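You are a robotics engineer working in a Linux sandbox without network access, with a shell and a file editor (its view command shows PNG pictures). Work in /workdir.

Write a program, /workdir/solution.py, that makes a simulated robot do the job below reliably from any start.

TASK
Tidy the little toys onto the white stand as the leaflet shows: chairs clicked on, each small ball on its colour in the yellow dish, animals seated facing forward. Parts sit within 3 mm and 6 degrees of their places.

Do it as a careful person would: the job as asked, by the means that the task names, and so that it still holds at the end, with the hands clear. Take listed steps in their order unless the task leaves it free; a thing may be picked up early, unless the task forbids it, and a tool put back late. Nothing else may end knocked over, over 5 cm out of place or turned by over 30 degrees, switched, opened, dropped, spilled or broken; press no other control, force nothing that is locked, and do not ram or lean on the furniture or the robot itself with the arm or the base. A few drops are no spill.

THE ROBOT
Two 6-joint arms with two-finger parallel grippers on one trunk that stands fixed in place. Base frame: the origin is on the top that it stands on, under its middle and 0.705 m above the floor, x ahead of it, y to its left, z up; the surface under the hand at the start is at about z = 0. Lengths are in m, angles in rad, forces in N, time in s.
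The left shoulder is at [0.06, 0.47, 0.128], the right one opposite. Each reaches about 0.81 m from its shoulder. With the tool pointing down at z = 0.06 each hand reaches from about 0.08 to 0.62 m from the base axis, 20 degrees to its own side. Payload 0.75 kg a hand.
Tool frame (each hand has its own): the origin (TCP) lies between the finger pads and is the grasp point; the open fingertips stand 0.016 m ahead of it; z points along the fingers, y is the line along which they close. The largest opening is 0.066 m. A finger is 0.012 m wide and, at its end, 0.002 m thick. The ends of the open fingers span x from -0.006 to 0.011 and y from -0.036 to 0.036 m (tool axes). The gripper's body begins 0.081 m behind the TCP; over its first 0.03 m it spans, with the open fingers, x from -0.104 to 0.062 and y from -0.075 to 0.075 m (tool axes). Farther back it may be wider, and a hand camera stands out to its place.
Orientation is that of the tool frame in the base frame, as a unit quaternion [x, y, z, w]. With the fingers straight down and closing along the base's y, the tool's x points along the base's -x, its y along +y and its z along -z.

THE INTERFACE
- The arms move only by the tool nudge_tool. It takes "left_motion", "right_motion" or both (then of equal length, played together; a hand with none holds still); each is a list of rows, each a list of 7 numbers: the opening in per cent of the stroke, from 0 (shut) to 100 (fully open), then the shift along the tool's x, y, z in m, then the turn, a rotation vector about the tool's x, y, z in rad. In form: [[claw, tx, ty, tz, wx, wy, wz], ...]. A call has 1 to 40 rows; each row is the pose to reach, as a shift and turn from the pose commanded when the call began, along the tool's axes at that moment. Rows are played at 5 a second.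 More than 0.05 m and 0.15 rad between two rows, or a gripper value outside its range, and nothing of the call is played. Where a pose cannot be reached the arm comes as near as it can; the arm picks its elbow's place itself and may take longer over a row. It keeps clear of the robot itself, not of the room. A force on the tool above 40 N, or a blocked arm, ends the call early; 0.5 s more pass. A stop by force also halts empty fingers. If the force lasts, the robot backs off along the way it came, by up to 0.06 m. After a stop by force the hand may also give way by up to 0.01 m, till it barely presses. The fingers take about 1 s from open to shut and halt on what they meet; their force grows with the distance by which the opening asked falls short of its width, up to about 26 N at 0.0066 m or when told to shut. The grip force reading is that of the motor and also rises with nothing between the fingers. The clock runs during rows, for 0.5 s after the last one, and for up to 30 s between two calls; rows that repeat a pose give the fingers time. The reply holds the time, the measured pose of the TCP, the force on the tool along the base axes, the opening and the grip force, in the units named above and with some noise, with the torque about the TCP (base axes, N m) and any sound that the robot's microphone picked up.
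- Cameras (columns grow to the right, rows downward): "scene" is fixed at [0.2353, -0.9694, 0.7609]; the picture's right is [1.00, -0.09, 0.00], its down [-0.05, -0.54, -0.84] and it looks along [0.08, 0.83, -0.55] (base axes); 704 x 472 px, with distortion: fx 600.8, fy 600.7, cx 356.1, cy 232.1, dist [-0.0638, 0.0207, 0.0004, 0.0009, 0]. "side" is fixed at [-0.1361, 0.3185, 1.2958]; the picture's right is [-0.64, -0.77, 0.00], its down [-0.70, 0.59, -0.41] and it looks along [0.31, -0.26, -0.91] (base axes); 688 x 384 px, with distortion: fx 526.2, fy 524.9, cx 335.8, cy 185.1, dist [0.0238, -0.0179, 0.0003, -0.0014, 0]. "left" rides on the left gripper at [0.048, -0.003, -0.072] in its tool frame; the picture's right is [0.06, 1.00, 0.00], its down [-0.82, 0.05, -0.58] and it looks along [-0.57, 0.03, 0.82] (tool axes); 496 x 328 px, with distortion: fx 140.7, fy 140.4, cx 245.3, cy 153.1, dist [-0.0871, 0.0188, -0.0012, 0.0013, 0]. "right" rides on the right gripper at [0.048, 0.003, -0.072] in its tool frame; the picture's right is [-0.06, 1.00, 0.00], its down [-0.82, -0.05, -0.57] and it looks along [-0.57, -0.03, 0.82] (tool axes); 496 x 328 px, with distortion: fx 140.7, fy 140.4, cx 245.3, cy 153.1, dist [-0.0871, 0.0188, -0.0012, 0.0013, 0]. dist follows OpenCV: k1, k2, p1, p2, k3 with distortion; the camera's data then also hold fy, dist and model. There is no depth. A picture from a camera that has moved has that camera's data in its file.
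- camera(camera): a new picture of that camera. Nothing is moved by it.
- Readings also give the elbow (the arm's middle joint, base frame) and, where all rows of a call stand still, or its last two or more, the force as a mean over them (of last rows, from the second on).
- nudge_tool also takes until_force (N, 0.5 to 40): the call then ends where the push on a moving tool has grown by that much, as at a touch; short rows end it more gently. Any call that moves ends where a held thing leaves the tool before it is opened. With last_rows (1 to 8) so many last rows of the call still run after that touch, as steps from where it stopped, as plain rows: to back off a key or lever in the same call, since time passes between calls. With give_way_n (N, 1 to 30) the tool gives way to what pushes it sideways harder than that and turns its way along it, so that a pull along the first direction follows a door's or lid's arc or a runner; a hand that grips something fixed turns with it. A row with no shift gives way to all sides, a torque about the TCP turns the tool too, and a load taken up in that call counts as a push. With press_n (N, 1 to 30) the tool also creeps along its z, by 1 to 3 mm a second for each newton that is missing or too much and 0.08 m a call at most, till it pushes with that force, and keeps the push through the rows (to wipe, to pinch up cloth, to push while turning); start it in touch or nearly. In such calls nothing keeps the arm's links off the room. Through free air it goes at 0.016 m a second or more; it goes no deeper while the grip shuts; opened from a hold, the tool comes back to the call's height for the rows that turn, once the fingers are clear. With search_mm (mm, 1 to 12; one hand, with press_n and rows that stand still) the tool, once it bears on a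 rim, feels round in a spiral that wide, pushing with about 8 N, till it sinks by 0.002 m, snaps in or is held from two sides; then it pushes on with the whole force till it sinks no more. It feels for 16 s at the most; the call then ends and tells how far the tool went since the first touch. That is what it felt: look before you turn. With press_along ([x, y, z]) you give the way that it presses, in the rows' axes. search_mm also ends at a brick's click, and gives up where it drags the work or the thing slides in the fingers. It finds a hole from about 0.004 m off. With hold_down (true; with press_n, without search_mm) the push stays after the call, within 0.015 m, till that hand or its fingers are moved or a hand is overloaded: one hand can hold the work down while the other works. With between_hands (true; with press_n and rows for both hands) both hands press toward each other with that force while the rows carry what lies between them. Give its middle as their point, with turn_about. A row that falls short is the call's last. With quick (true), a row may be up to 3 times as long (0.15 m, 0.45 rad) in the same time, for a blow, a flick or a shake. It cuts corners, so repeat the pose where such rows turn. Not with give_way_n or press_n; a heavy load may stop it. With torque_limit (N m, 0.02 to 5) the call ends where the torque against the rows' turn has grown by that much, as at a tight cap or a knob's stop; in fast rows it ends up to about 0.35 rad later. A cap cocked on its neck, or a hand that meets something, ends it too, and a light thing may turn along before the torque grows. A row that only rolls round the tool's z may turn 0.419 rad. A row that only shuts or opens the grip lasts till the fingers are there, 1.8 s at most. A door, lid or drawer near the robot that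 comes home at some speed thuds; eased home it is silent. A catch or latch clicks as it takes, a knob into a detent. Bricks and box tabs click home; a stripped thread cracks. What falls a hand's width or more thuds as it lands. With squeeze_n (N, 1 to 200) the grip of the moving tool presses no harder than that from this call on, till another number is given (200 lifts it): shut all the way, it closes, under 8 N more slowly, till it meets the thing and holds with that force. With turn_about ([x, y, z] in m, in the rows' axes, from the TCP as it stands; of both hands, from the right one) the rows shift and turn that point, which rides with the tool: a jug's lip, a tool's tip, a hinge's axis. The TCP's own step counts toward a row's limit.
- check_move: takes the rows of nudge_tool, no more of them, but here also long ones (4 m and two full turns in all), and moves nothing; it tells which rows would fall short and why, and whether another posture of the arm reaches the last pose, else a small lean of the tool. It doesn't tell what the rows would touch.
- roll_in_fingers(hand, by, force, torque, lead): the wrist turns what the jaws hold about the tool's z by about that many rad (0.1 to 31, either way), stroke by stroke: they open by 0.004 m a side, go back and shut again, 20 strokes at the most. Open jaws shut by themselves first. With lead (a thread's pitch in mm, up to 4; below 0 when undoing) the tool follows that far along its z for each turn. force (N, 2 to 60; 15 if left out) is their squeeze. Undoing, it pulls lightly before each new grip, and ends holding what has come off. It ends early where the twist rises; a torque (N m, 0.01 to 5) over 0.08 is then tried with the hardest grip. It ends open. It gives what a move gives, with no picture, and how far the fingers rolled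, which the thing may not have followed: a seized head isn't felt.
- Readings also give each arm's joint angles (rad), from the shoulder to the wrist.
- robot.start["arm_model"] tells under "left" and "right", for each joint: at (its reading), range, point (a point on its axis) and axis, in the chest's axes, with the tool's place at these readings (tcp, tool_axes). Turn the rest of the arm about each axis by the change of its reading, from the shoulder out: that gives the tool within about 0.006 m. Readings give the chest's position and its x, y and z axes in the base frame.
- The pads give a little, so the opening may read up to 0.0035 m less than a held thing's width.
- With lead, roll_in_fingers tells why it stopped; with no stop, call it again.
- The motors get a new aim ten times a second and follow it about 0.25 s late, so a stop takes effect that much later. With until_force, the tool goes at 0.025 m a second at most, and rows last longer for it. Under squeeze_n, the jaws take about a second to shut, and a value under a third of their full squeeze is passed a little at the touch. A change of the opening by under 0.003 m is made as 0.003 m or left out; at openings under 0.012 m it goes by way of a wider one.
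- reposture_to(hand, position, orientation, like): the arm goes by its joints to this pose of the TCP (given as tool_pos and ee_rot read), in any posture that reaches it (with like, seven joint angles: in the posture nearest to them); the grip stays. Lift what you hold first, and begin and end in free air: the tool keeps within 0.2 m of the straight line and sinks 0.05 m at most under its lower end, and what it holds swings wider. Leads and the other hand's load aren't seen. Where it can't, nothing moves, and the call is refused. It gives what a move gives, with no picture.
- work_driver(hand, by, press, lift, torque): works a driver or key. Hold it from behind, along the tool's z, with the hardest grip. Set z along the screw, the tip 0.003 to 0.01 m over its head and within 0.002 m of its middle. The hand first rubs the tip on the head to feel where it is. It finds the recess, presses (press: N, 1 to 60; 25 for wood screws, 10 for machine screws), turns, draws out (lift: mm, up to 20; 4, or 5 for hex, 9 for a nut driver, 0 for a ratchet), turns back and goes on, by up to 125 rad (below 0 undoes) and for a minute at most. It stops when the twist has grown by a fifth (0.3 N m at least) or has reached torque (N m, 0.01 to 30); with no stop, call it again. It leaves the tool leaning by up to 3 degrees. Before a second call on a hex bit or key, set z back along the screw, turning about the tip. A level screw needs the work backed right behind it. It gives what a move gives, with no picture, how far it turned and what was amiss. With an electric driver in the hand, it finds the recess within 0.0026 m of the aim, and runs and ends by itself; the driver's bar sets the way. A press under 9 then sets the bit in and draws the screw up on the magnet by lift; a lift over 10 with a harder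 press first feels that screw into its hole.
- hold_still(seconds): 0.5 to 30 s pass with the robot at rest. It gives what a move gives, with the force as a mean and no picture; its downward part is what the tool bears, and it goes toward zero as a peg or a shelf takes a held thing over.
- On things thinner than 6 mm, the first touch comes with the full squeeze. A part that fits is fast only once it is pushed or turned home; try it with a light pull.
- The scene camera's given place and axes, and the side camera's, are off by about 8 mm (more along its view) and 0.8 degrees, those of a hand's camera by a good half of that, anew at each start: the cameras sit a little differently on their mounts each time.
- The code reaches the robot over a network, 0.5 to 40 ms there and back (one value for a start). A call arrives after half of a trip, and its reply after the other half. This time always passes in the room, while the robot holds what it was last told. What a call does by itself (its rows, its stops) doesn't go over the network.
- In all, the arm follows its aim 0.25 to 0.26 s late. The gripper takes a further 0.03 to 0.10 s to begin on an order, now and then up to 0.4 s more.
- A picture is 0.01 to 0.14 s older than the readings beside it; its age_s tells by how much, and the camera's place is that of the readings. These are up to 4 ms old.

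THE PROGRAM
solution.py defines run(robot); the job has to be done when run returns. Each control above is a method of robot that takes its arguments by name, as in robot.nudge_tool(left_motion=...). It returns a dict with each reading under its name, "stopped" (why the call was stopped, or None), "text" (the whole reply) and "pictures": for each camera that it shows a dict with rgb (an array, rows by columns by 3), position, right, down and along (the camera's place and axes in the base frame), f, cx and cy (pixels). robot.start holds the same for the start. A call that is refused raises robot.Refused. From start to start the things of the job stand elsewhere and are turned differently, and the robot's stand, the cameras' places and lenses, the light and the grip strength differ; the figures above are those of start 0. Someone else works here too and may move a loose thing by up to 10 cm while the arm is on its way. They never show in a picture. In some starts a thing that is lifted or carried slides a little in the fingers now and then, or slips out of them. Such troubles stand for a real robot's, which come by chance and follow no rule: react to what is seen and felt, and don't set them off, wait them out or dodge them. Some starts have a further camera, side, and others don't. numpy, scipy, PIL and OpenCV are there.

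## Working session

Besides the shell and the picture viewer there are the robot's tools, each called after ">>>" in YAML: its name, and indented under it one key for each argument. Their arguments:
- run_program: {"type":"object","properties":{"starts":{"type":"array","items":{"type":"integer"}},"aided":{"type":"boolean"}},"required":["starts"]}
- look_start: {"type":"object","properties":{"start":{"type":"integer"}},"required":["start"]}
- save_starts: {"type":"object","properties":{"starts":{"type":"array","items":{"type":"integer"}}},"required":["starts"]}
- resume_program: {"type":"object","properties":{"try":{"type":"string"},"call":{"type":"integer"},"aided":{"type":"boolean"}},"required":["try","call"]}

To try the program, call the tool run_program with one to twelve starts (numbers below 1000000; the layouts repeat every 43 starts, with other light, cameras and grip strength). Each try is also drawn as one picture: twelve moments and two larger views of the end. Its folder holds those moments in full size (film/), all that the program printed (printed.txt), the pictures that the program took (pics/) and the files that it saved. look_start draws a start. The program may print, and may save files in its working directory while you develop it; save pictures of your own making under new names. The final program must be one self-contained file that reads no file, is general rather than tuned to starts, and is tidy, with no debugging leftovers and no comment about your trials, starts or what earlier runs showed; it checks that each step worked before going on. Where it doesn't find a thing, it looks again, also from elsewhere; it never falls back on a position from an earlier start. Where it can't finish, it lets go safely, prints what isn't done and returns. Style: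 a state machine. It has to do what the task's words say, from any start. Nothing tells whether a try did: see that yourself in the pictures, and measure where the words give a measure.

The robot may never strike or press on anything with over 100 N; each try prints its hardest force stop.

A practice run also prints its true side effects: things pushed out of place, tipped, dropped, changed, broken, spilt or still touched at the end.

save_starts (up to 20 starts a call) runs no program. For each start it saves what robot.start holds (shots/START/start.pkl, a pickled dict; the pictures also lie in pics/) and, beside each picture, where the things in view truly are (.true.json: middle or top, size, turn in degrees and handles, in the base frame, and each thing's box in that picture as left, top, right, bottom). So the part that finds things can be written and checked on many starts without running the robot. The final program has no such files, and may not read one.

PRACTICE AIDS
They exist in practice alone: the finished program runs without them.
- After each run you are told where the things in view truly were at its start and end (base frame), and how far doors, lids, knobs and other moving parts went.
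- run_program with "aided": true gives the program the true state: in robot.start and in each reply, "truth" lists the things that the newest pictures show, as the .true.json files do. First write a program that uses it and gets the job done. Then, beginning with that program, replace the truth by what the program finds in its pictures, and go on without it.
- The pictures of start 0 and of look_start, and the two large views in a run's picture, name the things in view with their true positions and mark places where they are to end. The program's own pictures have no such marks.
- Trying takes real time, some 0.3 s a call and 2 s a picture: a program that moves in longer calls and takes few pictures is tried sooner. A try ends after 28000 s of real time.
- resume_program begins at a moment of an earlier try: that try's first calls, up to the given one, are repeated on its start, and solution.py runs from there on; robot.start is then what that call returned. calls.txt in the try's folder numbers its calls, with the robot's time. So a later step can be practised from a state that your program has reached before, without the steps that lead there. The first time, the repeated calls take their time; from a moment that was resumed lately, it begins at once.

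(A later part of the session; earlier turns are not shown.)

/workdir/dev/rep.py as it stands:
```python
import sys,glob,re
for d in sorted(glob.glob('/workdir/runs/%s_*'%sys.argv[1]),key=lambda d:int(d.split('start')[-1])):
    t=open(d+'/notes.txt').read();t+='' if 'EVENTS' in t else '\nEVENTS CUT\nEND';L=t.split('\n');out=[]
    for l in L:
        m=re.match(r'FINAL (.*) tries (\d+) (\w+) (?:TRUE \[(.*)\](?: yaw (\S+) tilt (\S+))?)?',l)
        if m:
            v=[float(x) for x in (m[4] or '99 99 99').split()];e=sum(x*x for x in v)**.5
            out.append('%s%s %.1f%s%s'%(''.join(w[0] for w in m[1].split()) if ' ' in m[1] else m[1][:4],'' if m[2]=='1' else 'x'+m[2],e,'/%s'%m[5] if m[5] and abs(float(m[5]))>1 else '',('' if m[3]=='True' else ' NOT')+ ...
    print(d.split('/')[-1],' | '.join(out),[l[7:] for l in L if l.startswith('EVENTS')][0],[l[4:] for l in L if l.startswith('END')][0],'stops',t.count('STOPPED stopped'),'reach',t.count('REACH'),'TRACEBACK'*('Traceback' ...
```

>>> run_program:
  starts: [46,52,63,65,69,58,60,50,55,66,73,80]
  aided: true

```text
start 46: the program ran to its end; ended at 656 s after 277 calls; force stops 0; side effects: none; picture: runs/026_start46/film.png
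truly, at the start (base frame, m): white toy stand middle [0.345, 0.122, 0.022], turned 89.0 degrees; little yellow dish middle [0.267, 0.409, 0.017], turned -66.0 degrees; small pink spiky ball middle [0.241, -0.164, 0.029], turned 162.0 degrees; small blue spiky ball middle [0.463, -0.132, 0.029], turned -164.0 degrees; small green spiky ball middle [0.306, -0.087, 0.029], turned -82.0 degrees; little brown bear middle [0.197, -0.013, 0.037], turned -127.0 degrees; little white rabbit middle [0.493, 0.023, 0.047], turned -86.0 degrees; little red chair middle [0.26, 0.265, 0.028], turned 105.0 degrees; little blue chair middle [0.166, 0.176, 0.023], turned -6.0 degrees; tray of little toys middle [0.35, -0.122, 0.007], turned -90.0 degrees; green stacking ring middle [0.365, -0.265, 0.009], turned -90.0 degrees; tray of little chairs middle [0.266, 0.359, 0.007], turned -91.0 degrees; blue stacking ring middle [0.285, -0.32, 0.009], turned -90.0 degrees; yellow stacking ring middle [0.5, -0.275, 0.061], turned -90.0 degrees; orange stacking ring middle [0.5, -0.275, 0.043], turned -90.0 degrees; red stacking ring middle [0.5, -0.275, 0.025], turned -90.0 degrees
truly, at the end (base frame, m): white toy stand middle [0.344, 0.122, 0.022], turned 89.0 degrees; little yellow dish middle [0.382, 0.122, 0.039], turned 90.0 degrees; small pink spiky ball middle [0.4, 0.09, 0.056], turned 177.0 degrees; small blue spiky ball middle [0.4, 0.154, 0.056], turned 165.0 degrees; small green spiky ball middle [0.345, 0.122, 0.056], turned 6.0 degrees; little brown bear middle [0.281, 0.081, 0.086], turned 89.0 degrees; little white rabbit middle [0.284, 0.164, 0.097], turned 89.0 degrees; little red chair middle [0.278, 0.081, 0.05], turned 89.0 degrees; little blue chair middle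 [0.279, 0.165, 0.05], turned 90.0 degrees; blue cylinder block middle [0.308, -0.443, 0.019], turned -73.0 degrees; red cube block middle [0.33, -0.39, 0.016], turned -90.0 degrees; tray of little chairs middle [0.266, 0.359, 0.007], turned -91.0 degrees; blue stacking ring middle [0.285, -0.32, 0.009], turned -90.0 degrees; yellow triangle block middle [0.335, -0.493, 0.019], turned -56.0 degrees; green hexagon block middle [0.308, -0.549, 0.019], turned -39.0 degrees; shape sorter lid middle [0.463, -0.465, 0.089], turned to -0.0 degrees (shut 0.0, open 115.0)
truly, parts that move: shape sorter lid turns from 0 (shut) to 115 (open) degrees: -0 at the start, -0 to -0 on the way, -0 at the end; left birch drawer slides from 0 (shut) to 304 (open) mm: 0 at the start, 0 to 0 on the way, 0 at the end; top grey drawer slides from 0 (shut) to 296 (open) mm: 0 at the start, 0 to 0 on the way, 0 at the end
All toys are in place.

start 52: the program ran to its end; ended at 765 s after 344 calls; force stops 0; side effects: none; picture: runs/026_start52/film.png
truly, at the start (base frame, m): white toy stand middle [0.281, 0.036, 0.022], turned -82.0 degrees; little yellow dish middle [0.271, 0.336, 0.017], turned -62.0 degrees; small pink spiky ball middle [0.439, -0.165, 0.029], turned -117.0 degrees; small blue spiky ball middle [0.273, -0.141, 0.029], turned 103.0 degrees; small green spiky ball middle [0.36, -0.195, 0.029], turned 177.0 degrees; little brown bear middle [0.41, -0.13, 0.042], turned -87.0 degrees; little white rabbit middle [0.471, 0.088, 0.047], turned 145.0 degrees; little red chair middle [0.322, 0.202, 0.028], turned 172.0 degrees; little blue chair middle [0.227, 0.185, 0.028], turned 37.0 degrees; tray of little toys middle [0.341, -0.165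, 0.007], turned -91.0 degrees; tray of little chairs middle [0.274, 0.285, 0.007], turned -87.0 degrees; green stacking ring middle [0.365, -0.315, 0.009], turned -90.0 degrees; yellow stacking ring middle [0.5, -0.325, 0.061], turned -90.0 degrees; orange stacking ring middle [0.5, -0.325, 0.043], turned -90.0 degrees; red stacking ring middle [0.5, -0.325, 0.025], turned -90.0 degrees; blue stacking ring middle [0.285, -0.37, 0.009], turned -90.0 degrees
truly, at the end (base frame, m): white toy stand middle [0.281, 0.035, 0.022], turned -82.0 degrees; little yellow dish middle [0.244, 0.03, 0.039], turned -82.0 degrees; small pink spiky ball middle [0.221, 0.059, 0.056], turned -92.0 degrees; small blue spiky ball middle [0.231, -0.005, 0.056], turned 140.0 degrees; small green spiky ball middle [0.281, 0.035, 0.056], turned -54.0 degrees; little brown bear middle [0.338, 0.086, 0.086], turned -81.0 degrees; little white rabbit middle [0.348, 0.003, 0.097], turned -82.0 degrees; little red chair middle [0.341, 0.087, 0.05], turned -82.0 degrees; little blue chair middle [0.353, 0.003, 0.05], turned -81.0 degrees; blue stacking ring middle [0.285, -0.37, 0.009], turned -90.0 degrees; red cube block middle [0.33, -0.44, 0.016], turned -90.0 degrees; blue cylinder block middle [0.308, -0.493, 0.019], turned -73.0 degrees; tray of little chairs middle [0.274, 0.285, 0.007], turned -87.0 degrees; green stacking ring middle [0.365, -0.315, 0.009], turned -90.0 degrees; yellow triangle block middle [0.335, -0.543, 0.019], turned -56.0 degrees; shape sorter lid middle [0.463, -0.515, 0.089], turned to -0.0 degrees (shut 0.0, open 115.0)
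truly, parts that move: shape sorter lid turns from 0 (shut) to 115 (open) degrees: -0 at the start, -0 to -0 on the way, -0 at the end; top grey drawer slides from 0 (shut) to 296 (open) mm: 0 at the start, 0 to 0 on the way, 0 at the end
All toys are in place.

start 63: the program ran to its end; ended at 665 s after 297 calls; force stops 0; side effects: none; picture: runs/026_start63/film.png
truly, at the start (base frame, m): white toy stand middle [0.357, 0.046, 0.022], turned -65.0 degrees; little yellow dish middle [0.292, 0.371, 0.017], turned -68.0 degrees; small pink spiky ball middle [0.208, -0.217, 0.029], turned 94.0 degrees; small blue spiky ball middle [0.253, -0.139, 0.029], turned 138.0 degrees; small green spiky ball middle [0.333, -0.199, 0.029], turned 126.0 degrees; little brown bear middle [0.429, -0.207, 0.042], turned 60.0 degrees; little white rabbit middle [0.454, -0.136, 0.052], turned -101.0 degrees; little red chair middle [0.328, 0.239, 0.028], turned -81.0 degrees; little blue chair middle [0.232, 0.222, 0.028], turned 158.0 degrees; tray of little toys middle [0.34, -0.169, 0.007], turned -89.0 degrees; green stacking ring middle [0.365, -0.315, 0.009], turned -90.0 degrees; yellow stacking ring middle [0.5, -0.325, 0.061], turned -90.0 degrees; orange stacking ring middle [0.5, -0.325, 0.043], turned -90.0 degrees; red stacking ring middle [0.5, -0.325, 0.025], turned -90.0 degrees; ring stacker middle [0.5, -0.325, 0.072], turned -90.0 degrees; blue stacking ring middle [0.285, -0.37, 0.009], turned -90.0 degrees
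truly, at the end (base frame, m): white toy stand middle [0.358, 0.045, 0.022], turned -65.0 degrees; little yellow dish middle [0.324, 0.029, 0.039], turned -66.0 degrees; small pink spiky ball middle [0.294, 0.051, 0.056], turned -32.0 degrees; small blue spiky ball middle [0.32, -0.008, 0.056], turned 93.0 degrees; small green spiky ball middle [0.358, 0.044, 0.056], turned -148.0 degrees; little brown bear middle [0.397, 0.109, 0.086], turned -66.0 degrees; little white rabbit middle [0.432, 0.033, 0.097], turned -64.0 degrees; little red chair middle [0.401, 0.111, 0.05], turned -66.0 degrees; little blue chair middle [0.436, 0.034, 0.05], turned -66.0 degrees; blue stacking ring middle [0.285, -0.37, 0.009], turned -90.0 degrees; red cube block middle [0.33, -0.44, 0.016], turned -90.0 degrees; blue cylinder block middle [0.308, -0.493, 0.019], turned -73.0 degrees; tray of little chairs middle [0.289, 0.321, 0.007], turned -93.0 degrees; green stacking ring middle [0.365, -0.315, 0.009], turned -90.0 degrees; yellow triangle block middle [0.335, -0.543, 0.019], turned -56.0 degrees; shape sorter lid middle [0.463, -0.515, 0.089], turned to -0.0 degrees (shut 0.0, open 115.0)
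truly, parts that move: shape sorter lid turns from 0 (shut) to 115 (open) degrees: -0 at the start, -0 to -0 on the way, -0 at the end; left birch drawer slides from 0 (shut) to 304 (open) mm: 0 at the start, 0 to 0 on the way, 0 at the end; top grey drawer slides from 0 (shut) to 296 (open) mm: 0 at the start, 0 to 0 on the way, 0 at the end
All toys are in place.

start 65: the program ran to its end; ended at 621 s after 285 calls; force stops 0; side effects: none; picture: runs/026_start65/film.png
truly, at the start (base frame, m): white toy stand middle [0.312, 0.028, 0.022], turned -87.0 degrees; little yellow dish middle [0.297, 0.372, 0.017], turned -60.0 degrees; small pink spiky ball middle [0.23, -0.142, 0.03], turned -90.0 degrees; small blue spiky ball middle [0.402, -0.222, 0.029], turned -165.0 degrees; small green spiky ball middle [0.321, -0.149, 0.029], turned -30.0 degrees; little brown bear middle [0.496, -0.016, 0.037], turned -86.0 degrees; little white rabbit middle [0.484, 0.052, 0.047], turned -75.0 degrees; little red chair middle [0.352, 0.246, 0.028], turned -73.0 degrees; little blue chair middle [0.265, 0.238, 0.028], turned -105.0 degrees; tray of little toys middle [0.35, -0.172, 0.007], turned -90.0 degrees; tray of little chairs middle [0.301, 0.322, 0.007], turned -85.0 degrees; green stacking ring middle [0.365, -0.315, 0.009], turned -90.0 degrees; yellow stacking ring middle [0.5, -0.325, 0.061], turned -90.0 degrees; orange stacking ring middle [0.5, -0.325, 0.043], turned -90.0 degrees; teal fish ball middle [0.478, 0.384, 0.052], turned -90.0 degrees; red stacking ring middle [0.5, -0.325, 0.025], turned -90.0 degrees
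truly, at the end (base frame, m): white toy stand middle [0.312, 0.028, 0.022], turned -87.0 degrees; little yellow dish middle [0.275, 0.026, 0.039], turned -87.0 degrees; small pink spiky ball middle [0.254, 0.057, 0.056], turned 164.0 degrees; small blue spiky ball middle [0.258, -0.007, 0.056], turned 158.0 degrees; small green spiky ball middle [0.311, 0.028, 0.056], turned -67.0 degrees; little brown bear middle [0.373, 0.073, 0.086], turned -86.0 degrees; little white rabbit middle [0.375, -0.01, 0.097], turned -86.0 degrees; little red chair middle [0.376, 0.073, 0.05], turned -87.0 degrees; little blue chair middle [0.38, -0.011, 0.05], turned -88.0 degrees; blue stacking ring middle [0.285, -0.37, 0.009], turned -90.0 degrees; red cube block middle [0.33, -0.44, 0.016], turned -90.0 degrees; blue cylinder block middle [0.308, -0.493, 0.019], turned -73.0 degrees; tray of little chairs middle [0.301, 0.322, 0.007], turned -85.0 degrees; green stacking ring middle [0.365, -0.315, 0.009], turned -90.0 degrees; yellow triangle block middle [0.335, -0.543, 0.019], turned -56.0 degrees; shape sorter lid middle [0.463, -0.515, 0.089], turned to -0.0 degrees (shut 0.0, open 115.0)
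truly, parts that move: shape sorter lid turns from 0 (shut) to 115 (open) degrees: -0 at the start, -0 to -0 on the way, -0 at the end; left birch drawer slides from 0 (shut) to 304 (open) mm: 0 at the start, 0 to 0 on the way, 0 at the end; top grey drawer slides from 0 (shut) to 296 (open) mm: 0 at the start, 0 to 0 on the way, 0 at the end
All toys are in place.

start 69: the program ran to its end; ended at 748 s after 334 calls; force stops 0; side effects: none; picture: runs/026_start69/film.png
truly, at the start (base frame, m): white toy stand middle [0.287, 0.05, 0.022], turned -89.0 degrees; little yellow dish middle [0.265, 0.355, 0.017], turned -81.0 degrees; small pink spiky ball middle [0.077, -0.208, 0.024], turned -78.0 degrees; small blue spiky ball middle [0.29, -0.202, 0.03], turned -90.0 degrees; small green spiky ball middle [0.35, -0.142, 0.03], turned -90.0 degrees; little brown bear middle [0.441, -0.212, 0.042], turned 25.0 degrees; little white rabbit middle [0.451, 0.013, 0.047], turned -138.0 degrees; little red chair middle [0.272, 0.218, 0.028], turned -94.0 degrees; little blue chair middle [0.187, 0.241, 0.028], turned -126.0 degrees; tray of little toys middle [0.35, -0.172, 0.007], turned -90.0 degrees; yellow stacking ring middle [0.5, -0.325, 0.061], turned -90.0 degrees; green stacking ring middle [0.365, -0.315, 0.009], turned -90.0 degrees; orange stacking ring middle [0.5, -0.325, 0.043], turned -90.0 degrees; red stacking ring middle [0.5, -0.325, 0.025], turned -90.0 degrees; tray of little chairs middle [0.251, 0.306, 0.007], turned -106.0 degrees; teal fish ball middle [0.478, 0.384, 0.052], turned -90.0 degrees
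truly, at the end (base frame, m): white toy stand middle [0.289, 0.05, 0.022], turned -89.0 degrees; little yellow dish middle [0.251, 0.049, 0.039], turned -90.0 degrees; small pink spiky ball middle [0.232, 0.081, 0.056], turned 68.0 degrees; small blue spiky ball middle [0.233, 0.017, 0.056], turned -48.0 degrees; small green spiky ball middle [0.288, 0.049, 0.056], turned 32.0 degrees; little brown bear middle [0.349, 0.093, 0.086], turned -89.0 degrees; little white rabbit middle [0.352, 0.009, 0.097], turned -89.0 degrees; little red chair middle [0.354, 0.093, 0.05], turned -89.0 degrees; little blue chair middle [0.355, 0.009, 0.05], turned -89.0 degrees; blue stacking ring middle [0.285, -0.37, 0.009], turned -90.0 degrees; red cube block middle [0.33, -0.44, 0.016], turned -90.0 degrees; blue cylinder block middle [0.308, -0.493, 0.019], turned -73.0 degrees; tray of little chairs middle [0.252, 0.306, 0.007], turned -106.0 degrees; green stacking ring middle [0.365, -0.315, 0.009], turned -90.0 degrees; yellow triangle block middle [0.335, -0.543, 0.019], turned -56.0 degrees; shape sorter lid middle [0.463, -0.515, 0.089], turned to -0.0 degrees (shut 0.0, open 115.0)
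truly, parts that move: shape sorter lid turns from 0 (shut) to 115 (open) degrees: -0 at the start, -0 to -0 on the way, -0 at the end; left birch drawer slides from 0 (shut) to 304 (open) mm: 0 at the start, 0 to 0 on the way, 0 at the end; top grey drawer slides from 0 (shut) to 296 (open) mm: 0 at the start, 0 to 0 on the way, 0 at the end
All toys are in place.

start 58: the program ran to its end; ended at 590 s after 279 calls; force stops 0; side effects: none; picture: runs/026_start58/film.png
truly, at the start (base frame, m): white toy stand middle [0.356, 0.147, 0.022], turned -124.0 degrees; little yellow dish middle [0.28, 0.475, 0.017], turned -65.0 degrees; small pink spiky ball middle [0.289, -0.041, 0.029], turned 81.0 degrees; small blue spiky ball middle [0.222, -0.12, 0.029], turned 43.0 degrees; small green spiky ball middle [0.335, -0.041, 0.03], turned -90.0 degrees; little brown bear middle [0.417, -0.117, 0.042], turned 118.0 degrees; little white rabbit middle [0.451, -0.04, 0.052], turned -102.0 degrees; little red chair middle [0.324, 0.345, 0.028], turned -78.0 degrees; little blue chair middle [0.236, 0.345, 0.028], turned -110.0 degrees; tray of little toys middle [0.335, -0.071, 0.007], turned -90.0 degrees; green stacking ring middle [0.365, -0.215, 0.009], turned -90.0 degrees; yellow stacking ring middle [0.5, -0.225, 0.061], turned -90.0 degrees; orange stacking ring middle [0.5, -0.225, 0.043], turned -90.0 degrees; red stacking ring middle [0.5, -0.225, 0.025], turned -90.0 degrees; ring stacker middle [0.5, -0.225, 0.072], turned -90.0 degrees; blue stacking ring middle [0.285, -0.27, 0.009], turned -90.0 degrees
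truly, at the end (base frame, m): white toy stand middle [0.357, 0.147, 0.022], turned -124.0 degrees; little yellow dish middle [0.325, 0.168, 0.039], turned -124.0 degrees; small pink spiky ball middle [0.328, 0.205, 0.056], turned -175.0 degrees; small blue spiky ball middle [0.292, 0.152, 0.056], turned 146.0 degrees; small green spiky ball middle [0.356, 0.147, 0.056], turned -36.0 degrees; little brown bear middle [0.433, 0.146, 0.086], turned -124.0 degrees; little white rabbit middle [0.385, 0.078, 0.097], turned -125.0 degrees; little red chair middle [0.435, 0.144, 0.05], turned -124.0 degrees; little blue chair middle [0.388, 0.075, 0.05], turned -124.0 degrees; blue cylinder block middle [0.308, -0.393, 0.019], turned -73.0 degrees; tray of little chairs middle [0.28, 0.425, 0.007], turned -90.0 degrees; yellow triangle block middle [0.335, -0.443, 0.019], turned -56.0 degrees; red cube block middle [0.33, -0.34, 0.016], turned -90.0 degrees; green hexagon block middle [0.308, -0.499, 0.019], turned -39.0 degrees; blue stacking ring middle [0.285, -0.27, 0.009], turned -90.0 degrees; shape sorter lid middle [0.463, -0.415, 0.089], turned to -0.0 degrees (shut 0.0, open 115.0)
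truly, parts that move: shape sorter lid turns from 0 (shut) to 115 (open) degrees: -0 at the start, -0 to -0 on the way, -0 at the end; top grey drawer slides from 0 (shut) to 296 (open) mm: 0 at the start, 0 to 0 on the way, 0 at the end
All toys are in place.

start 60: the program ran to its end; ended at 624 s after 270 calls; force stops 0; side effects: none; picture: runs/026_start60/film.png
truly, at the start (base frame, m): white toy stand middle [0.297, 0.076, 0.022], turned -85.0 degrees; little yellow dish middle [0.28, 0.375, 0.017], turned -65.0 degrees; small pink spiky ball middle [0.27, -0.125, 0.029], turned 57.0 degrees; small blue spiky ball middle [0.454, -0.167, 0.029], turned 88.0 degrees; small green spiky ball middle [0.385, -0.222, 0.029], turned -66.0 degrees; little brown bear middle [0.495, -0.061, 0.037], turned -83.0 degrees; little white rabbit middle [0.497, 0.065, 0.047], turned -172.0 degrees; little red chair middle [0.324, 0.245, 0.028], turned -78.0 degrees; little blue chair middle [0.236, 0.245, 0.028], turned -110.0 degrees; tray of little toys middle [0.35, -0.172, 0.007], turned -90.0 degrees; tray of little chairs middle [0.28, 0.325, 0.007], turned -90.0 degrees; green stacking ring middle [0.365, -0.315, 0.009], turned -90.0 degrees; yellow stacking ring middle [0.5, -0.325, 0.061], turned -90.0 degrees; orange stacking ring middle [0.5, -0.325, 0.043], turned -90.0 degrees; teal fish ball middle [0.478, 0.384, 0.052], turned -90.0 degrees; blue stacking ring middle [0.285, -0.37, 0.009], turned -90.0 degrees
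truly, at the end (base frame, m): white toy stand middle [0.297, 0.077, 0.022], turned -85.0 degrees; little yellow dish middle [0.26, 0.073, 0.039], turned -85.0 degrees; small pink spiky ball middle [0.238, 0.103, 0.056], turned 72.0 degrees; small blue spiky ball middle [0.244, 0.039, 0.056], turned 104.0 degrees; small green spiky ball middle [0.297, 0.076, 0.056], turned 39.0 degrees; little brown bear middle [0.355, 0.125, 0.086], turned -86.0 degrees; little white rabbit middle [0.363, 0.04, 0.097], turned -85.0 degrees; little red chair middle [0.359, 0.125, 0.05], turned -85.0 degrees; little blue chair middle [0.367, 0.041, 0.05], turned -84.0 degrees; blue stacking ring middle [0.285, -0.37, 0.009], turned -90.0 degrees; red cube block middle [0.33, -0.44, 0.016], turned -90.0 degrees; blue cylinder block middle [0.308, -0.493, 0.019], turned -73.0 degrees; tray of little chairs middle [0.28, 0.325, 0.007], turned -90.0 degrees; green stacking ring middle [0.365, -0.315, 0.009], turned -90.0 degrees; yellow triangle block middle [0.335, -0.543, 0.019], turned -56.0 degrees; shape sorter lid middle [0.463, -0.515, 0.089], turned to -0.0 degrees (shut 0.0, open 115.0)
truly, parts that move: shape sorter lid turns from 0 (shut) to 115 (open) degrees: -0 at the start, -0 to -0 on the way, -0 at the end; left birch drawer slides from 0 (shut) to 304 (open) mm: 0 at the start, 0 to 0 on the way, 0 at the end; top grey drawer slides from 0 (shut) to 296 (open) mm: 0 at the start, 0 to 0 on the way, 0 at the end
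All toys are in place.

start 50: the program ran to its end; ended at 694 s after 306 calls; force stops 0; side effects: none; picture: runs/026_start50/film.png
truly, at the start (base frame, m): white toy stand middle [0.33, 0.045, 0.022], turned -90.0 degrees; little yellow dish middle [0.291, 0.363, 0.017], turned -63.0 degrees; small pink spiky ball middle [0.228, -0.117, 0.032], turned -143.0 degrees; small blue spiky ball middle [0.22, -0.221, 0.029], turned -52.0 degrees; small green spiky ball middle [0.407, -0.149, 0.029], turned 92.0 degrees; little brown bear middle [0.451, -0.155, 0.042], turned 155.0 degrees; little white rabbit middle [0.487, -0.046, 0.047], turned 49.0 degrees; little red chair middle [0.34, 0.235, 0.028], turned -76.0 degrees; little blue chair middle [0.173, 0.161, 0.023], turned 48.0 degrees; tray of little toys middle [0.35, -0.172, 0.007], turned -90.0 degrees; tray of little chairs middle [0.293, 0.313, 0.007], turned -88.0 degrees; green stacking ring middle [0.365, -0.315, 0.009], turned -90.0 degrees; yellow stacking ring middle [0.5, -0.325, 0.061], turned -90.0 degrees; orange stacking ring middle [0.5, -0.325, 0.043], turned -90.0 degrees; teal fish ball middle [0.478, 0.384, 0.052], turned -90.0 degrees; red stacking ring middle [0.5, -0.325, 0.025], turned -90.0 degrees
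truly, at the end (base frame, m): white toy stand middle [0.33, 0.045, 0.022], turned -90.0 degrees; little yellow dish middle [0.292, 0.045, 0.039], turned -90.0 degrees; small pink spiky ball middle [0.274, 0.077, 0.056], turned -135.0 degrees; small blue spiky ball middle [0.274, 0.013, 0.056], turned -80.0 degrees; small green spiky ball middle [0.329, 0.045, 0.056], turned -74.0 degrees; little brown bear middle [0.392, 0.087, 0.086], turned -89.0 degrees; little white rabbit middle [0.392, 0.003, 0.097], turned -89.0 degrees; little red chair middle [0.396, 0.087, 0.05], turned -91.0 degrees; little blue chair middle [0.396, 0.003, 0.05], turned -90.0 degrees; blue stacking ring middle [0.285, -0.37, 0.009], turned -90.0 degrees; red cube block middle [0.33, -0.44, 0.016], turned -90.0 degrees; blue cylinder block middle [0.308, -0.493, 0.019], turned -73.0 degrees; tray of little chairs middle [0.293, 0.313, 0.007], turned -88.0 degrees; green stacking ring middle [0.365, -0.315, 0.009], turned -90.0 degrees; yellow triangle block middle [0.335, -0.543, 0.019], turned -56.0 degrees; shape sorter lid middle [0.463, -0.515, 0.089], turned to -0.0 degrees (shut 0.0, open 115.0)
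truly, parts that move: shape sorter lid turns from 0 (shut) to 115 (open) degrees: -0 at the start, -0 to -0 on the way, -0 at the end; left birch drawer slides from 0 (shut) to 304 (open) mm: 0 at the start, 0 to 0 on the way, 0 at the end; top grey drawer slides from 0 (shut) to 296 (open) mm: 0 at the start, 0 to 0 on the way, 0 at the end
All toys are in place.

start 55: the program ran to its end; ended at 766 s after 335 calls; force stops 0; side effects: none; picture: runs/026_start55/film.png
truly, at the start (base frame, m): white toy stand middle [0.366, 0.074, 0.022], turned -97.0 degrees; little yellow dish middle [0.272, 0.374, 0.017], turned -69.0 degrees; small pink spiky ball middle [0.19, 0.033, 0.024], turned 157.0 degrees; small blue spiky ball middle [0.212, -0.12, 0.029], turned -89.0 degrees; small green spiky ball middle [0.264, -0.138, 0.029], turned -140.0 degrees; little brown bear middle [0.405, -0.203, 0.042], turned -75.0 degrees; little white rabbit middle [0.477, -0.163, 0.052], turned 171.0 degrees; little red chair middle [0.306, 0.241, 0.028], turned -82.0 degrees; little blue chair middle [0.218, 0.248, 0.028], turned -114.0 degrees; tray of little chairs middle [0.268, 0.324, 0.007], turned -94.0 degrees; teal fish ball middle [0.478, 0.384, 0.052], turned -90.0 degrees; tray of little toys middle [0.35, -0.172, 0.007], turned -90.0 degrees; green and orange spiky ball middle [0.579, 0.369, 0.059], turned 11.0 degrees; clear scalloped dish middle [0.531, 0.408, 0.015], turned -90.0 degrees; green stacking ring middle [0.365, -0.315, 0.009], turned -90.0 degrees; pink and blue spiky ball middle [0.536, 0.469, 0.059], turned 13.0 degrees
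truly, at the end (base frame, m): white toy stand middle [0.366, 0.076, 0.022], turned -97.0 degrees; little yellow dish middle [0.329, 0.08, 0.039], turned -97.0 degrees; small pink spiky ball middle [0.314, 0.114, 0.056], turned 172.0 degrees; small blue spiky ball middle [0.307, 0.05, 0.056], turned -48.0 degrees; small green spiky ball middle [0.365, 0.075, 0.056], turned 132.0 degrees; little brown bear middle [0.432, 0.111, 0.086], turned -97.0 degrees; little white rabbit middle [0.422, 0.026, 0.097], turned -98.0 degrees; little red chair middle [0.437, 0.109, 0.05], turned -97.0 degrees; little blue chair middle [0.427, 0.026, 0.05], turned -97.0 degrees; blue stacking ring middle [0.285, -0.37, 0.009], turned -90.0 degrees; red cube block middle [0.33, -0.44, 0.016], turned -90.0 degrees; blue cylinder block middle [0.308, -0.493, 0.019], turned -73.0 degrees; tray of little chairs middle [0.268, 0.324, 0.007], turned -94.0 degrees; green stacking ring middle [0.365, -0.315, 0.009], turned -90.0 degrees; yellow triangle block middle [0.335, -0.543, 0.019], turned -56.0 degrees; shape sorter lid middle [0.463, -0.515, 0.089], turned to -0.0 degrees (shut 0.0, open 115.0)
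truly, parts that move: shape sorter lid turns from 0 (shut) to 115 (open) degrees: -0 at the start, -0 to -0 on the way, -0 at the end; top grey drawer slides from 0 (shut) to 296 (open) mm: 0 at the start, 0 to 0 on the way, 0 at the end
All toys are in place.

start 66: the program ran to its end; ended at 819 s after 340 calls; force stops 0; side effects: none; picture: runs/026_start66/film.png
truly, at the start (base frame, m): white toy stand middle [0.351, 0.086, 0.022], turned -89.0 degrees; little yellow dish middle [0.28, 0.375, 0.017], turned -65.0 degrees; small pink spiky ball middle [0.187, 0.036, 0.024], turned 61.0 degrees; small blue spiky ball middle [0.259, -0.182, 0.029], turned -77.0 degrees; small green spiky ball middle [0.327, -0.131, 0.029], turned 142.0 degrees; little brown bear middle [0.484, -0.154, 0.042], turned -24.0 degrees; little white rabbit middle [0.42, -0.088, 0.052], turned -164.0 degrees; little red chair middle [0.284, 0.228, 0.028], turned 65.0 degrees; little blue chair middle [0.168, 0.125, 0.023], turned 144.0 degrees; tray of little toys middle [0.346, -0.132, 0.007], turned -83.0 degrees; tray of little chairs middle [0.28, 0.325, 0.007], turned -90.0 degrees; green stacking ring middle [0.365, -0.315, 0.009], turned -90.0 degrees; toy corner leaflet middle [0.635, -0.045, 0.133], turned -90.0 degrees; yellow stacking ring middle [0.5, -0.325, 0.061], turned -90.0 degrees; orange stacking ring middle [0.5, -0.325, 0.043], turned -90.0 degrees; teal fish ball middle [0.478, 0.384, 0.052], turned -90.0 degrees
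truly, at the end (base frame, m): white toy stand middle [0.351, 0.086, 0.022], turned -89.0 degrees; little yellow dish middle [0.313, 0.085, 0.039], turned -89.0 degrees; small pink spiky ball middle [0.294, 0.116, 0.056], turned 52.0 degrees; small blue spiky ball middle [0.295, 0.052, 0.056], turned -19.0 degrees; small green spiky ball middle [0.35, 0.085, 0.056], turned -162.0 degrees; little brown bear middle [0.411, 0.129, 0.086], turned -89.0 degrees; little white rabbit middle [0.413, 0.044, 0.097], turned -90.0 degrees; little red chair middle [0.416, 0.129, 0.05], turned -89.0 degrees; little blue chair middle [0.418, 0.045, 0.05], turned -89.0 degrees; blue stacking ring middle [0.285, -0.37, 0.009], turned -90.0 degrees; red cube block middle [0.33, -0.44, 0.016], turned -90.0 degrees; blue cylinder block middle [0.308, -0.493, 0.019], turned -73.0 degrees; tray of little chairs middle [0.28, 0.325, 0.007], turned -90.0 degrees; green stacking ring middle [0.365, -0.315, 0.009], turned -90.0 degrees; yellow triangle block middle [0.335, -0.543, 0.019], turned -56.0 degrees; shape sorter lid middle [0.463, -0.515, 0.089], turned to -0.0 degrees (shut 0.0, open 115.0)
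truly, parts that move: shape sorter lid turns from 0 (shut) to 115 (open) degrees: -0 at the start, -0 to -0 on the way, -0 at the end; top grey drawer slides from 0 (shut) to 296 (open) mm: 0 at the start, 0 to 0 on the way, 0 at the end
All toys are in place.

start 73: the program ran to its end; ended at 689 s after 308 calls; force stops 0; side effects: none; picture: runs/026_start73/film.png
truly, at the start (base frame, m): white toy stand middle [0.302, 0.053, 0.022], turned -95.0 degrees; little yellow dish middle [0.245, 0.351, 0.017], turned -71.0 degrees; small pink spiky ball middle [0.069, -0.194, 0.024], turned 95.0 degrees; small blue spiky ball middle [0.29, -0.202, 0.03], turned -90.0 degrees; small green spiky ball middle [0.315, -0.124, 0.029], turned 77.0 degrees; little brown bear middle [0.458, -0.211, 0.042], turned -169.0 degrees; little white rabbit middle [0.474, 0.062, 0.047], turned 93.0 degrees; little red chair middle [0.276, 0.217, 0.028], turned -84.0 degrees; little blue chair middle [0.188, 0.226, 0.028], turned -116.0 degrees; tray of little toys middle [0.35, -0.172, 0.007], turned -90.0 degrees; teal fish ball middle [0.478, 0.384, 0.052], turned -90.0 degrees; tray of little chairs middle [0.24, 0.301, 0.007], turned -96.0 degrees; green stacking ring middle [0.365, -0.315, 0.009], turned -90.0 degrees; green and orange spiky ball middle [0.579, 0.369, 0.059], turned 11.0 degrees; yellow stacking ring middle [0.5, -0.325, 0.061], turned -90.0 degrees; orange stacking ring middle [0.5, -0.325, 0.043], turned -90.0 degrees
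truly, at the end (base frame, m): white toy stand middle [0.302, 0.053, 0.022], turned -95.0 degrees; little yellow dish middle [0.264, 0.056, 0.039], turned -95.0 degrees; small pink spiky ball middle [0.249, 0.09, 0.056], turned -30.0 degrees; small blue spiky ball middle [0.243, 0.026, 0.056], turned -45.0 degrees; small green spiky ball middle [0.301, 0.053, 0.056], turned -67.0 degrees; little brown bear middle [0.366, 0.091, 0.086], turned -95.0 degrees; little white rabbit middle [0.36, 0.006, 0.097], turned -96.0 degrees; little red chair middle [0.372, 0.089, 0.05], turned -95.0 degrees; little blue chair middle [0.364, 0.006, 0.05], turned -95.0 degrees; blue stacking ring middle [0.285, -0.37, 0.009], turned -90.0 degrees; red cube block middle [0.33, -0.44, 0.016], turned -90.0 degrees; blue cylinder block middle [0.308, -0.493, 0.019], turned -73.0 degrees; tray of little chairs middle [0.24, 0.301, 0.007], turned -96.0 degrees; green stacking ring middle [0.365, -0.315, 0.009], turned -90.0 degrees; yellow triangle block middle [0.335, -0.543, 0.019], turned -56.0 degrees; shape sorter lid middle [0.463, -0.515, 0.089], turned to -0.0 degrees (shut 0.0, open 115.0)
truly, parts that move: shape sorter lid turns from 0 (shut) to 115 (open) degrees: -0 at the start, -0 to -0 on the way, -0 at the end; left birch drawer slides from 0 (shut) to 304 (open) mm: 0 at the start, 0 to 0 on the way, 0 at the end; top grey drawer slides from 0 (shut) to 296 (open) mm: 0 at the start, 0 to 0 on the way, 0 at the end
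All toys are in place.

start 80: the program ran to its end; ended at 637 s after 293 calls; force stops 0; side effects: none; picture: runs/026_start80/film.png
truly, at the start (base frame, m): white toy stand middle [0.359, 0.068, 0.022], turned -97.0 degrees; little yellow dish middle [0.287, 0.368, 0.017], turned -61.0 degrees; small pink spiky ball middle [0.261, -0.172, 0.029], turned -85.0 degrees; small blue spiky ball middle [0.269, -0.105, 0.029], turned 78.0 degrees; small green spiky ball middle [0.351, -0.123, 0.03], turned -90.0 degrees; little brown bear middle [0.405, -0.185, 0.042], turned -76.0 degrees; little white rabbit middle [0.47, -0.154, 0.052], turned -89.0 degrees; little red chair middle [0.348, 0.22, 0.028], turned 44.0 degrees; little blue chair middle [0.171, 0.132, 0.023], turned -23.0 degrees; tray of little toys middle [0.35, -0.153, 0.007], turned -91.0 degrees; tray of little chairs middle [0.291, 0.319, 0.007], turned -86.0 degrees; green stacking ring middle [0.365, -0.315, 0.009], turned -90.0 degrees; yellow stacking ring middle [0.5, -0.325, 0.061], turned -90.0 degrees; blue stacking ring middle [0.285, -0.37, 0.009], turned -90.0 degrees; orange stacking ring middle [0.5, -0.325, 0.043], turned -90.0 degrees; teal fish ball middle [0.478, 0.384, 0.052], turned -90.0 degrees
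truly, at the end (base frame, m): white toy stand middle [0.36, 0.067, 0.022], turned -97.0 degrees; little yellow dish middle [0.322, 0.071, 0.039], turned -97.0 degrees; small pink spiky ball middle [0.308, 0.105, 0.056], turned -94.0 degrees; small blue spiky ball middle [0.3, 0.042, 0.056], turned 91.0 degrees; small green spiky ball middle [0.359, 0.066, 0.056], turned -33.0 degrees; little brown bear middle [0.426, 0.102, 0.086], turned -97.0 degrees; little white rabbit middle [0.416, 0.019, 0.097], turned -96.0 degrees; little red chair middle [0.43, 0.101, 0.05], turned -97.0 degrees; little blue chair middle [0.42, 0.017, 0.05], turned -97.0 degrees; blue stacking ring middle [0.285, -0.37, 0.009], turned -90.0 degrees; red cube block middle [0.33, -0.44, 0.016], turned -90.0 degrees; blue cylinder block middle [0.308, -0.493, 0.019], turned -73.0 degrees; tray of little chairs middle [0.291, 0.318, 0.007], turned -86.0 degrees; green stacking ring middle [0.365, -0.315, 0.009], turned -90.0 degrees; yellow triangle block middle [0.335, -0.543, 0.019], turned -56.0 degrees; shape sorter lid middle [0.463, -0.515, 0.089], turned to -0.0 degrees (shut 0.0, open 115.0)
truly, parts that move: shape sorter lid turns from 0 (shut) to 115 (open) degrees: -0 at the start, -0 to -0 on the way, -0 at the end; left birch drawer slides from 0 (shut) to 304 (open) mm: 0 at the start, 0 to 0 on the way, 0 at the end
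All toys are in place.
```

```bash
cd /workdir && ls && python dev/rep.py 026 | head -120
```

```text
a1.py
a2.py
a3.py
build.py
dev
leaf.py
m_animal.py
m_arm.py
m_chair.py
m_dish.py
m_fing.py
m_fing2.py
m_leaf.py
m_stand.py
mont.py
pics
runs
shots
solution.py
src
src_old
src_v14
src_v19
src_v20
src_v23
start0
t.py
tab.py
up.py
v
026_start46 bc 0.5 | rc 0.8 | dishx2 0.8 | bb 1.4 | pb 1.0 | gb 0.2 | rabb 1.9 | bear 0.4 ['feel:blue chair', 'feel:red chair', 'find:dish'] real 887 s, cpu 97 s, clock 656, 382 MB (-1, -1) (-1, -1) stops 2 reach 0 
026_start50 bc 0.4 | rc 0.4 | dish 0.4 | bb 0.5 | pb 0.5 | gb 0.2 | rabbx2 0.4 | bear 0.4 [] real 910 s, cpu 80 s, clock 694, 380 MB (-1, -1) (-1, -1) stops 0 reach 0 
026_start52 bc 0.9 | rc 1.4 | dish 0.8 | bb 1.5 | pb 0.5 | gb 1.0 | rabb 1.1 | bearx3 1.5 ['feel:blue chair', 'feel:red chair'] real 982 s, cpu 88 s, clock 765, 407 MB (-1, -1) (-1, -1) stops 2 reach 0 
026_start55 bc 0.7 | rcx3 0.8 | dish 1.0 | bb 1.5 | pb 0.8 | gb 1.1 | rabb 1.1 | bear 1.3 ['recover:red chair', 'let_go:red chair', 'find:red chair', 'feel:red chair'] real 992 s, cpu 97 s, clock 766, 394 MB (-1, -1) (-1, -1) stops 2 reach 0 
026_start58 bc 0.6 | rc 1.0 | dish 0.7 | bb 0.3 | pb 0.3 | gb 0.7 | rabb 0.8 | bear 1.4 [] real 804 s, cpu 74 s, clock 590, 381 MB (-1, -1) (-1, -1) stops 0 reach 0 
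026_start60 bc 0.7 | rc 0.6 | dish 1.2 | bb 1.3 | pb 1.0 | gb 1.4 | rabb 0.8 | bear 0.9 ['feel:blue chair'] real 817 s, cpu 73 s, clock 624, 424 MB (-1, -1) (-1, -1) stops 1 reach 0 
026_start63 bc 1.0 | rc 1.1 | dish 0.6 | bb 0.4 | pb 1.1 | gb 1.1 | rabbx2 0.5 | bear 0.6 ['feel:blue chair'] real 883 s, cpu 81 s, clock 665, 426 MB (-1, -1) (-1, -1) stops 1 reach 0 
026_start65 bc 0.6 | rc 0.6 | dish 1.0 | bb 0.7 | pb 0.2 | gb 0.2 | rabb 1.6 | bear 1.1 ['feel:blue chair'] real 839 s, cpu 76 s, clock 621, 427 MB (-1, -1) (-1, -1) stops 1 reach 0 
026_start66 bc 0.5 | rc 0.5 | dish 0.5 | bb 1.0 | pb 1.1 | gb 1.0 | rabb 1.5 | bearx4 1.6 ['find:bear'] real 1023 s, cpu 98 s, clock 819, 386 MB (-1, -1) (-1, -1) stops 0 reach 0 
026_start69 bc 0.8 | rc 0.5 | dishx2 0.5 | bb 0.2 | pb 0.2 | gb 1.0 | rabb 0.4 | bearx2 1.6 ['feel:red chair', 'recover:dish', 'let_go:dish', 'find:dish'] real 966 s, cpu 106 s, clock 748, 397 MB (-1, -1) (-1, -1) stops 2 reach 0 
026_start73 bc 0.7 | rc 0.7 | dish 0.5 | bb 0.2 | pb 0.6 | gb 0.2 | rabbx2 0.6 | bear 2.3 [] real 922 s, cpu 81 s, clock 689, 395 MB (-1, -1) (-1, -1) stops 0 reach 0 
026_start80 bc 0.6 | rc 0.9 | dish 0.8 | bb 0.2 | pb 0.8 | gb 1.1 | rabb 1.5 | bear 1.3 ['feel:blue chair', 'feel:red chair'] real 858 s, cpu 78 s, clock 637, 383 MB (-1, -1) (-1, -1) stops 2 reach 0 
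```

```bash
cd /workdir && python dev/e14.py 026; grep "TRAVEL off\|MOVED\|^END\| END" runs/026*/notes.txt | cut -c1-220 | head -60; cat build.py; wc -l src/*.py
```

```text
026_start46  rabbit left  ('18', '-120') pre [ 0.  -0.3]  rel [-0.5 -0. ]  rev [-0.4 -0.2]  true [-1.  -1.5]  |1.8|
026_start46  bear   left  ('0', '90')    pre [0.1 0. ]    rel [-0.1  0.7]  rev [-0.3  1.1]  true [0.  0.4]    |0.4|
026_start50  rabbit left  ('18', '-110') pre [-0.2  0. ]  rel [-0.3  0.3]  rev [0.1 0.6]    true [ 0.  -0.2]  |0.2|
026_start50  bear   right ('30', '150')  pre [-0.2  0.1]  rel [0.1 0.6]    rev [-0.   1.3]  true [ 0.  -0.2]  |0.2|
026_start52  rabbit left  ('12', '-90')  pre [-0.3 -0.3]  rel [-0.4  0.3]  rev [-0.9 -0.3]  true [-0.5 -1. ]  |1.1|
026_start52  bear   left  ('0', '80')    pre [0.1 0.1]    rel [-0.   0.3]  rev [-0.8  0.8]  true [-0.  1.]    |1.0|
026_start55  rabbit right ('24', '-60')  pre [ 0.3 -0.3]  rel [ 0.7 -0.1]  rev [ 0.9 -0.4]  true [ 0.5 -1. ]  |1.1|
026_start55  bear   right ('42', '160')  pre [-0.2 -0.4]  rel [-1.2  0. ]  rev [-0.5  0.4]  true [-1.1 -1.4]  |1.8|
026_start58  rabbit left  ('30', '60')   pre [-0.2 -0.1]  rel [-0.8  0.2]  rev [-0.5  0.3]  true [-0.9 -0.4]  |1.0|
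026_start58  bear   left  ('42', '160')  pre [0.1 0.4]    rel [-0.1  1.1]  rev [0.  1.2]    true [-0.2  1.2]  |1.2|
026_start60  rabbit left  ('18', '-80')  pre [0.3 0.4]    rel [0.3 0.4]    rev [0.4 0.4]    true [ 0.8 -0.3]  |0.8|
026_start60  bear   right ('36', '160')  pre [ 0.1 -0.1]  rel [-0.4  0.2]  rev [-0.7  0.8]  true [-0.6 -0.3]  |0.7|
026_start63  rabbit left  ('18', '-130') pre [-0.2 -0.4]  rel [-0.4  0.3]  rev [-0.4 -0.3]  true [-0.4 -0.3]  |0.5|
026_start63  bear   right ('36', '110')  pre [ 0.3 -0. ]  rel [0.5 0.2]    rev [0.5 1. ]    true [-0.1 -0.4]  |0.4|
026_start65  rabbit left  ('18', '-120') pre [ 0.3 -0.4]  rel [-0.3 -0.6]  rev [-0.2 -1. ]  true [-1.1 -1.4]  |1.8|
026_start65  bear   left  ('30', '60')   pre [0.3 0.4]    rel [0.1 0.8]    rev [0.7 1.4]    true [-0.1  0.6]  |0.6|
026_start66  rabbit right ('24', '-50')  pre [0.3 0.2]    rel [0.1 0.6]    rev [0.4 0.1]    true [ 1.  -1.1]  |1.5|
026_start66  bear   left  ('36', '-120') pre [ 0.1 -0.4]  rel [-0.5 -0.5]  rev [-0.6 -0.4]  true [-0.  -1.4]  |1.4|
026_start69  rabbit left  ('18', '90')   pre [-0.2  0.4]  rel [-0.4  0.8]  rev [-0.5  1. ]  true [-0.1  0.3]  |0.3|
026_start69  bear   left  ('0', '-80')   pre [ 0.1 -0.6]  rel [-0.2 -0.7]  rev [-0.2 -0.6]  true [-0.1 -1.3]  |1.3|
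026_start73  rabbit right ('12', '-70')  pre [0.2 0.4]    rel [-0.1  0.6]  rev [0.4 0.3]    true [-0.2 -0.5]  |0.5|
026_start73  bear   right ('30', '-50')  pre [-0.4 -0. ]  rel [-0.7 -0.6]  rev [-1.2 -0.9]  true [-1.4 -1.8]  |2.3|
026_start80  rabbit right ('24', '120')  pre [-0.   0.2]  rel [-0.5  0.2]  rev [-0.5  0.6]  true [-1.2 -0.7]  |1.4|
026_start80  bear   right ('42', '160')  pre [-0.2  0.2]  rel [-0.3  0.5]  rev [0.3 0.7]    true [-0.8 -0.6]  |1.0|
rabbit 12 mean [ 0.03 -0.01 -0.22  0.25 -0.1   0.09 -0.25 -0.67] true 1.13 true-pre 1.04 true-rel 1.1 true-rev 0.98 rel-pre 0.5 rel-rev 0.46
bear 12 mean [ 0.01 -0.04 -0.23  0.22 -0.23  0.57 -0.36 -0.36] true 1.19 true-pre 0.97 true-rel 0.88 true-rev 1.21 rel-pre 0.59 rel-rev 0.64
runs/026_start46/notes.txt:   MOVED 106 little yellow dish [0.267, 0.409, 0.017] [0.265, 0.327, 0.017] -66.0 0
runs/026_start46/notes.txt:END real 887 s, cpu 97 s, clock 656, 382 MB (-1, -1) (-1, -1)
runs/026_start50/notes.txt:END real 910 s, cpu 80 s, clock 694, 380 MB (-1, -1) (-1, -1)
runs/026_start52/notes.txt:END real 982 s, cpu 88 s, clock 765, 407 MB (-1, -1) (-1, -1)
runs/026_start55/notes.txt:   MOVED 95 little red chair [0.322, 0.276, 0.033] [0.33, 0.25, 0.033] 104.0 90
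runs/026_start55/notes.txt:   TRAVEL off [-0.4  1.9 -5.4  0.5  0.6 -0. ]
runs/026_start55/notes.txt:   TRAVEL off [ 0.2  2.8 -7.2  0.9  0.3 -0.1]
runs/026_start55/notes.txt:   TRAVEL off [-0.4  2.  -6.2  0.7  0.5 -0.2]
runs/026_start55/notes.txt:   TRAVEL off [-0.  -1.9  7.4 -1.1 -0.7 -0.2]
runs/026_start55/notes.txt:   TRAVEL off [-0.3 -0.5  5.9 -0.7 -0.9 -0.1]
runs/026_start55/notes.txt:   TRAVEL off [ 0.3 -0.2 -5.4 -0.4  0.2  0. ]
runs/026_start55/notes.txt:END real 992 s, cpu 97 s, clock 766, 394 MB (-1, -1) (-1, -1)
runs/026_start58/notes.txt:END real 804 s, cpu 74 s, clock 590, 381 MB (-1, -1) (-1, -1)
runs/026_start60/notes.txt:   TRAVEL off [ 0.9  0.7 -5.8 -0.4  0.1  0. ]
runs/026_start60/notes.txt:END real 817 s, cpu 73 s, clock 624, 424 MB (-1, -1) (-1, -1)
runs/026_start63/notes.txt:END real 883 s, cpu 81 s, clock 665, 426 MB (-1, -1) (-1, -1)
runs/026_start65/notes.txt:END real 839 s, cpu 76 s, clock 621, 427 MB (-1, -1) (-1, -1)
runs/026_start66/notes.txt:   TRAVEL off [-0.  -0.5 -5.7  0.1  0.6  0. ]
runs/026_start66/notes.txt:   MOVED 269 little brown bear [0.135, 0.002, 0.037] [0.168, 0.037, 0.02] 90.0 94
runs/026_start66/notes.txt:END real 1023 s, cpu 98 s, clock 819, 386 MB (-1, -1) (-1, -1)
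runs/026_start69/notes.txt:   TRAVEL off [-1.6  0.5 -5.2  0.8  1.   0. ]
runs/026_start69/notes.txt:   TRAVEL off [-1.7  2.4 -9.1  1.1  1.1  0.2]
runs/026_start69/notes.txt:   TRAVEL off [-1.1 -1.3 -6.1 -1.  -0.  -0. ]
runs/026_start69/notes.txt:   TRAVEL off [ -2.8   0.9 -14.2   0.6   1.2  -0. ]
runs/026_start69/notes.txt:   TRAVEL off [-2.3  0.4 -5.5  0.5  0.5 -0. ]
runs/026_start69/notes.txt:END real 966 s, cpu 106 s, clock 748, 397 MB (-1, -1) (-1, -1)
runs/026_start73/notes.txt:   TRAVEL off [ 0.5 -1.4 -7.5 -0.6  0.1 -0. ]
runs/026_start73/notes.txt:END real 922 s, cpu 81 s, clock 689, 395 MB (-1, -1) (-1, -1)
runs/026_start80/notes.txt:   TRAVEL off [-1.  -0.2 -8.3 -0.6  0.2  0.1]
runs/026_start80/notes.txt:END real 858 s, cpu 78 s, clock 637, 383 MB (-1, -1) (-1, -1)
import glob,sys,re
s=''.join(open(f).read() for f in sorted(glob.glob('/workdir/src/*.py')))
if 'dev' in sys.argv:
    st=re.findall(r'    def (\w+)\(self\):',s[s.index('# -------- states'):])
    s+='\n\n_STATES=%r\n_DROP=%s\n'%(st,sys.argv[2] if len(sys.argv)>2 else '{}')+open('/workdir/dev/wrap.py').read()
open('/workdir/solution.py','w').write(s);compile(s,'solution.py','exec');print(len(s.splitlines()),'lines')
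  102 src/a_geometry.py
  154 src/b_shape.py
  126 src/c_models.py
  222 src/d_vision.py
  158 src/d_zsearch.py
  192 src/e_arm.py
   94 src/f_hand.py
   74 src/g_terrain.py
  110 src/h_parts.py
  472 src/j_job.py
 1704 total
```

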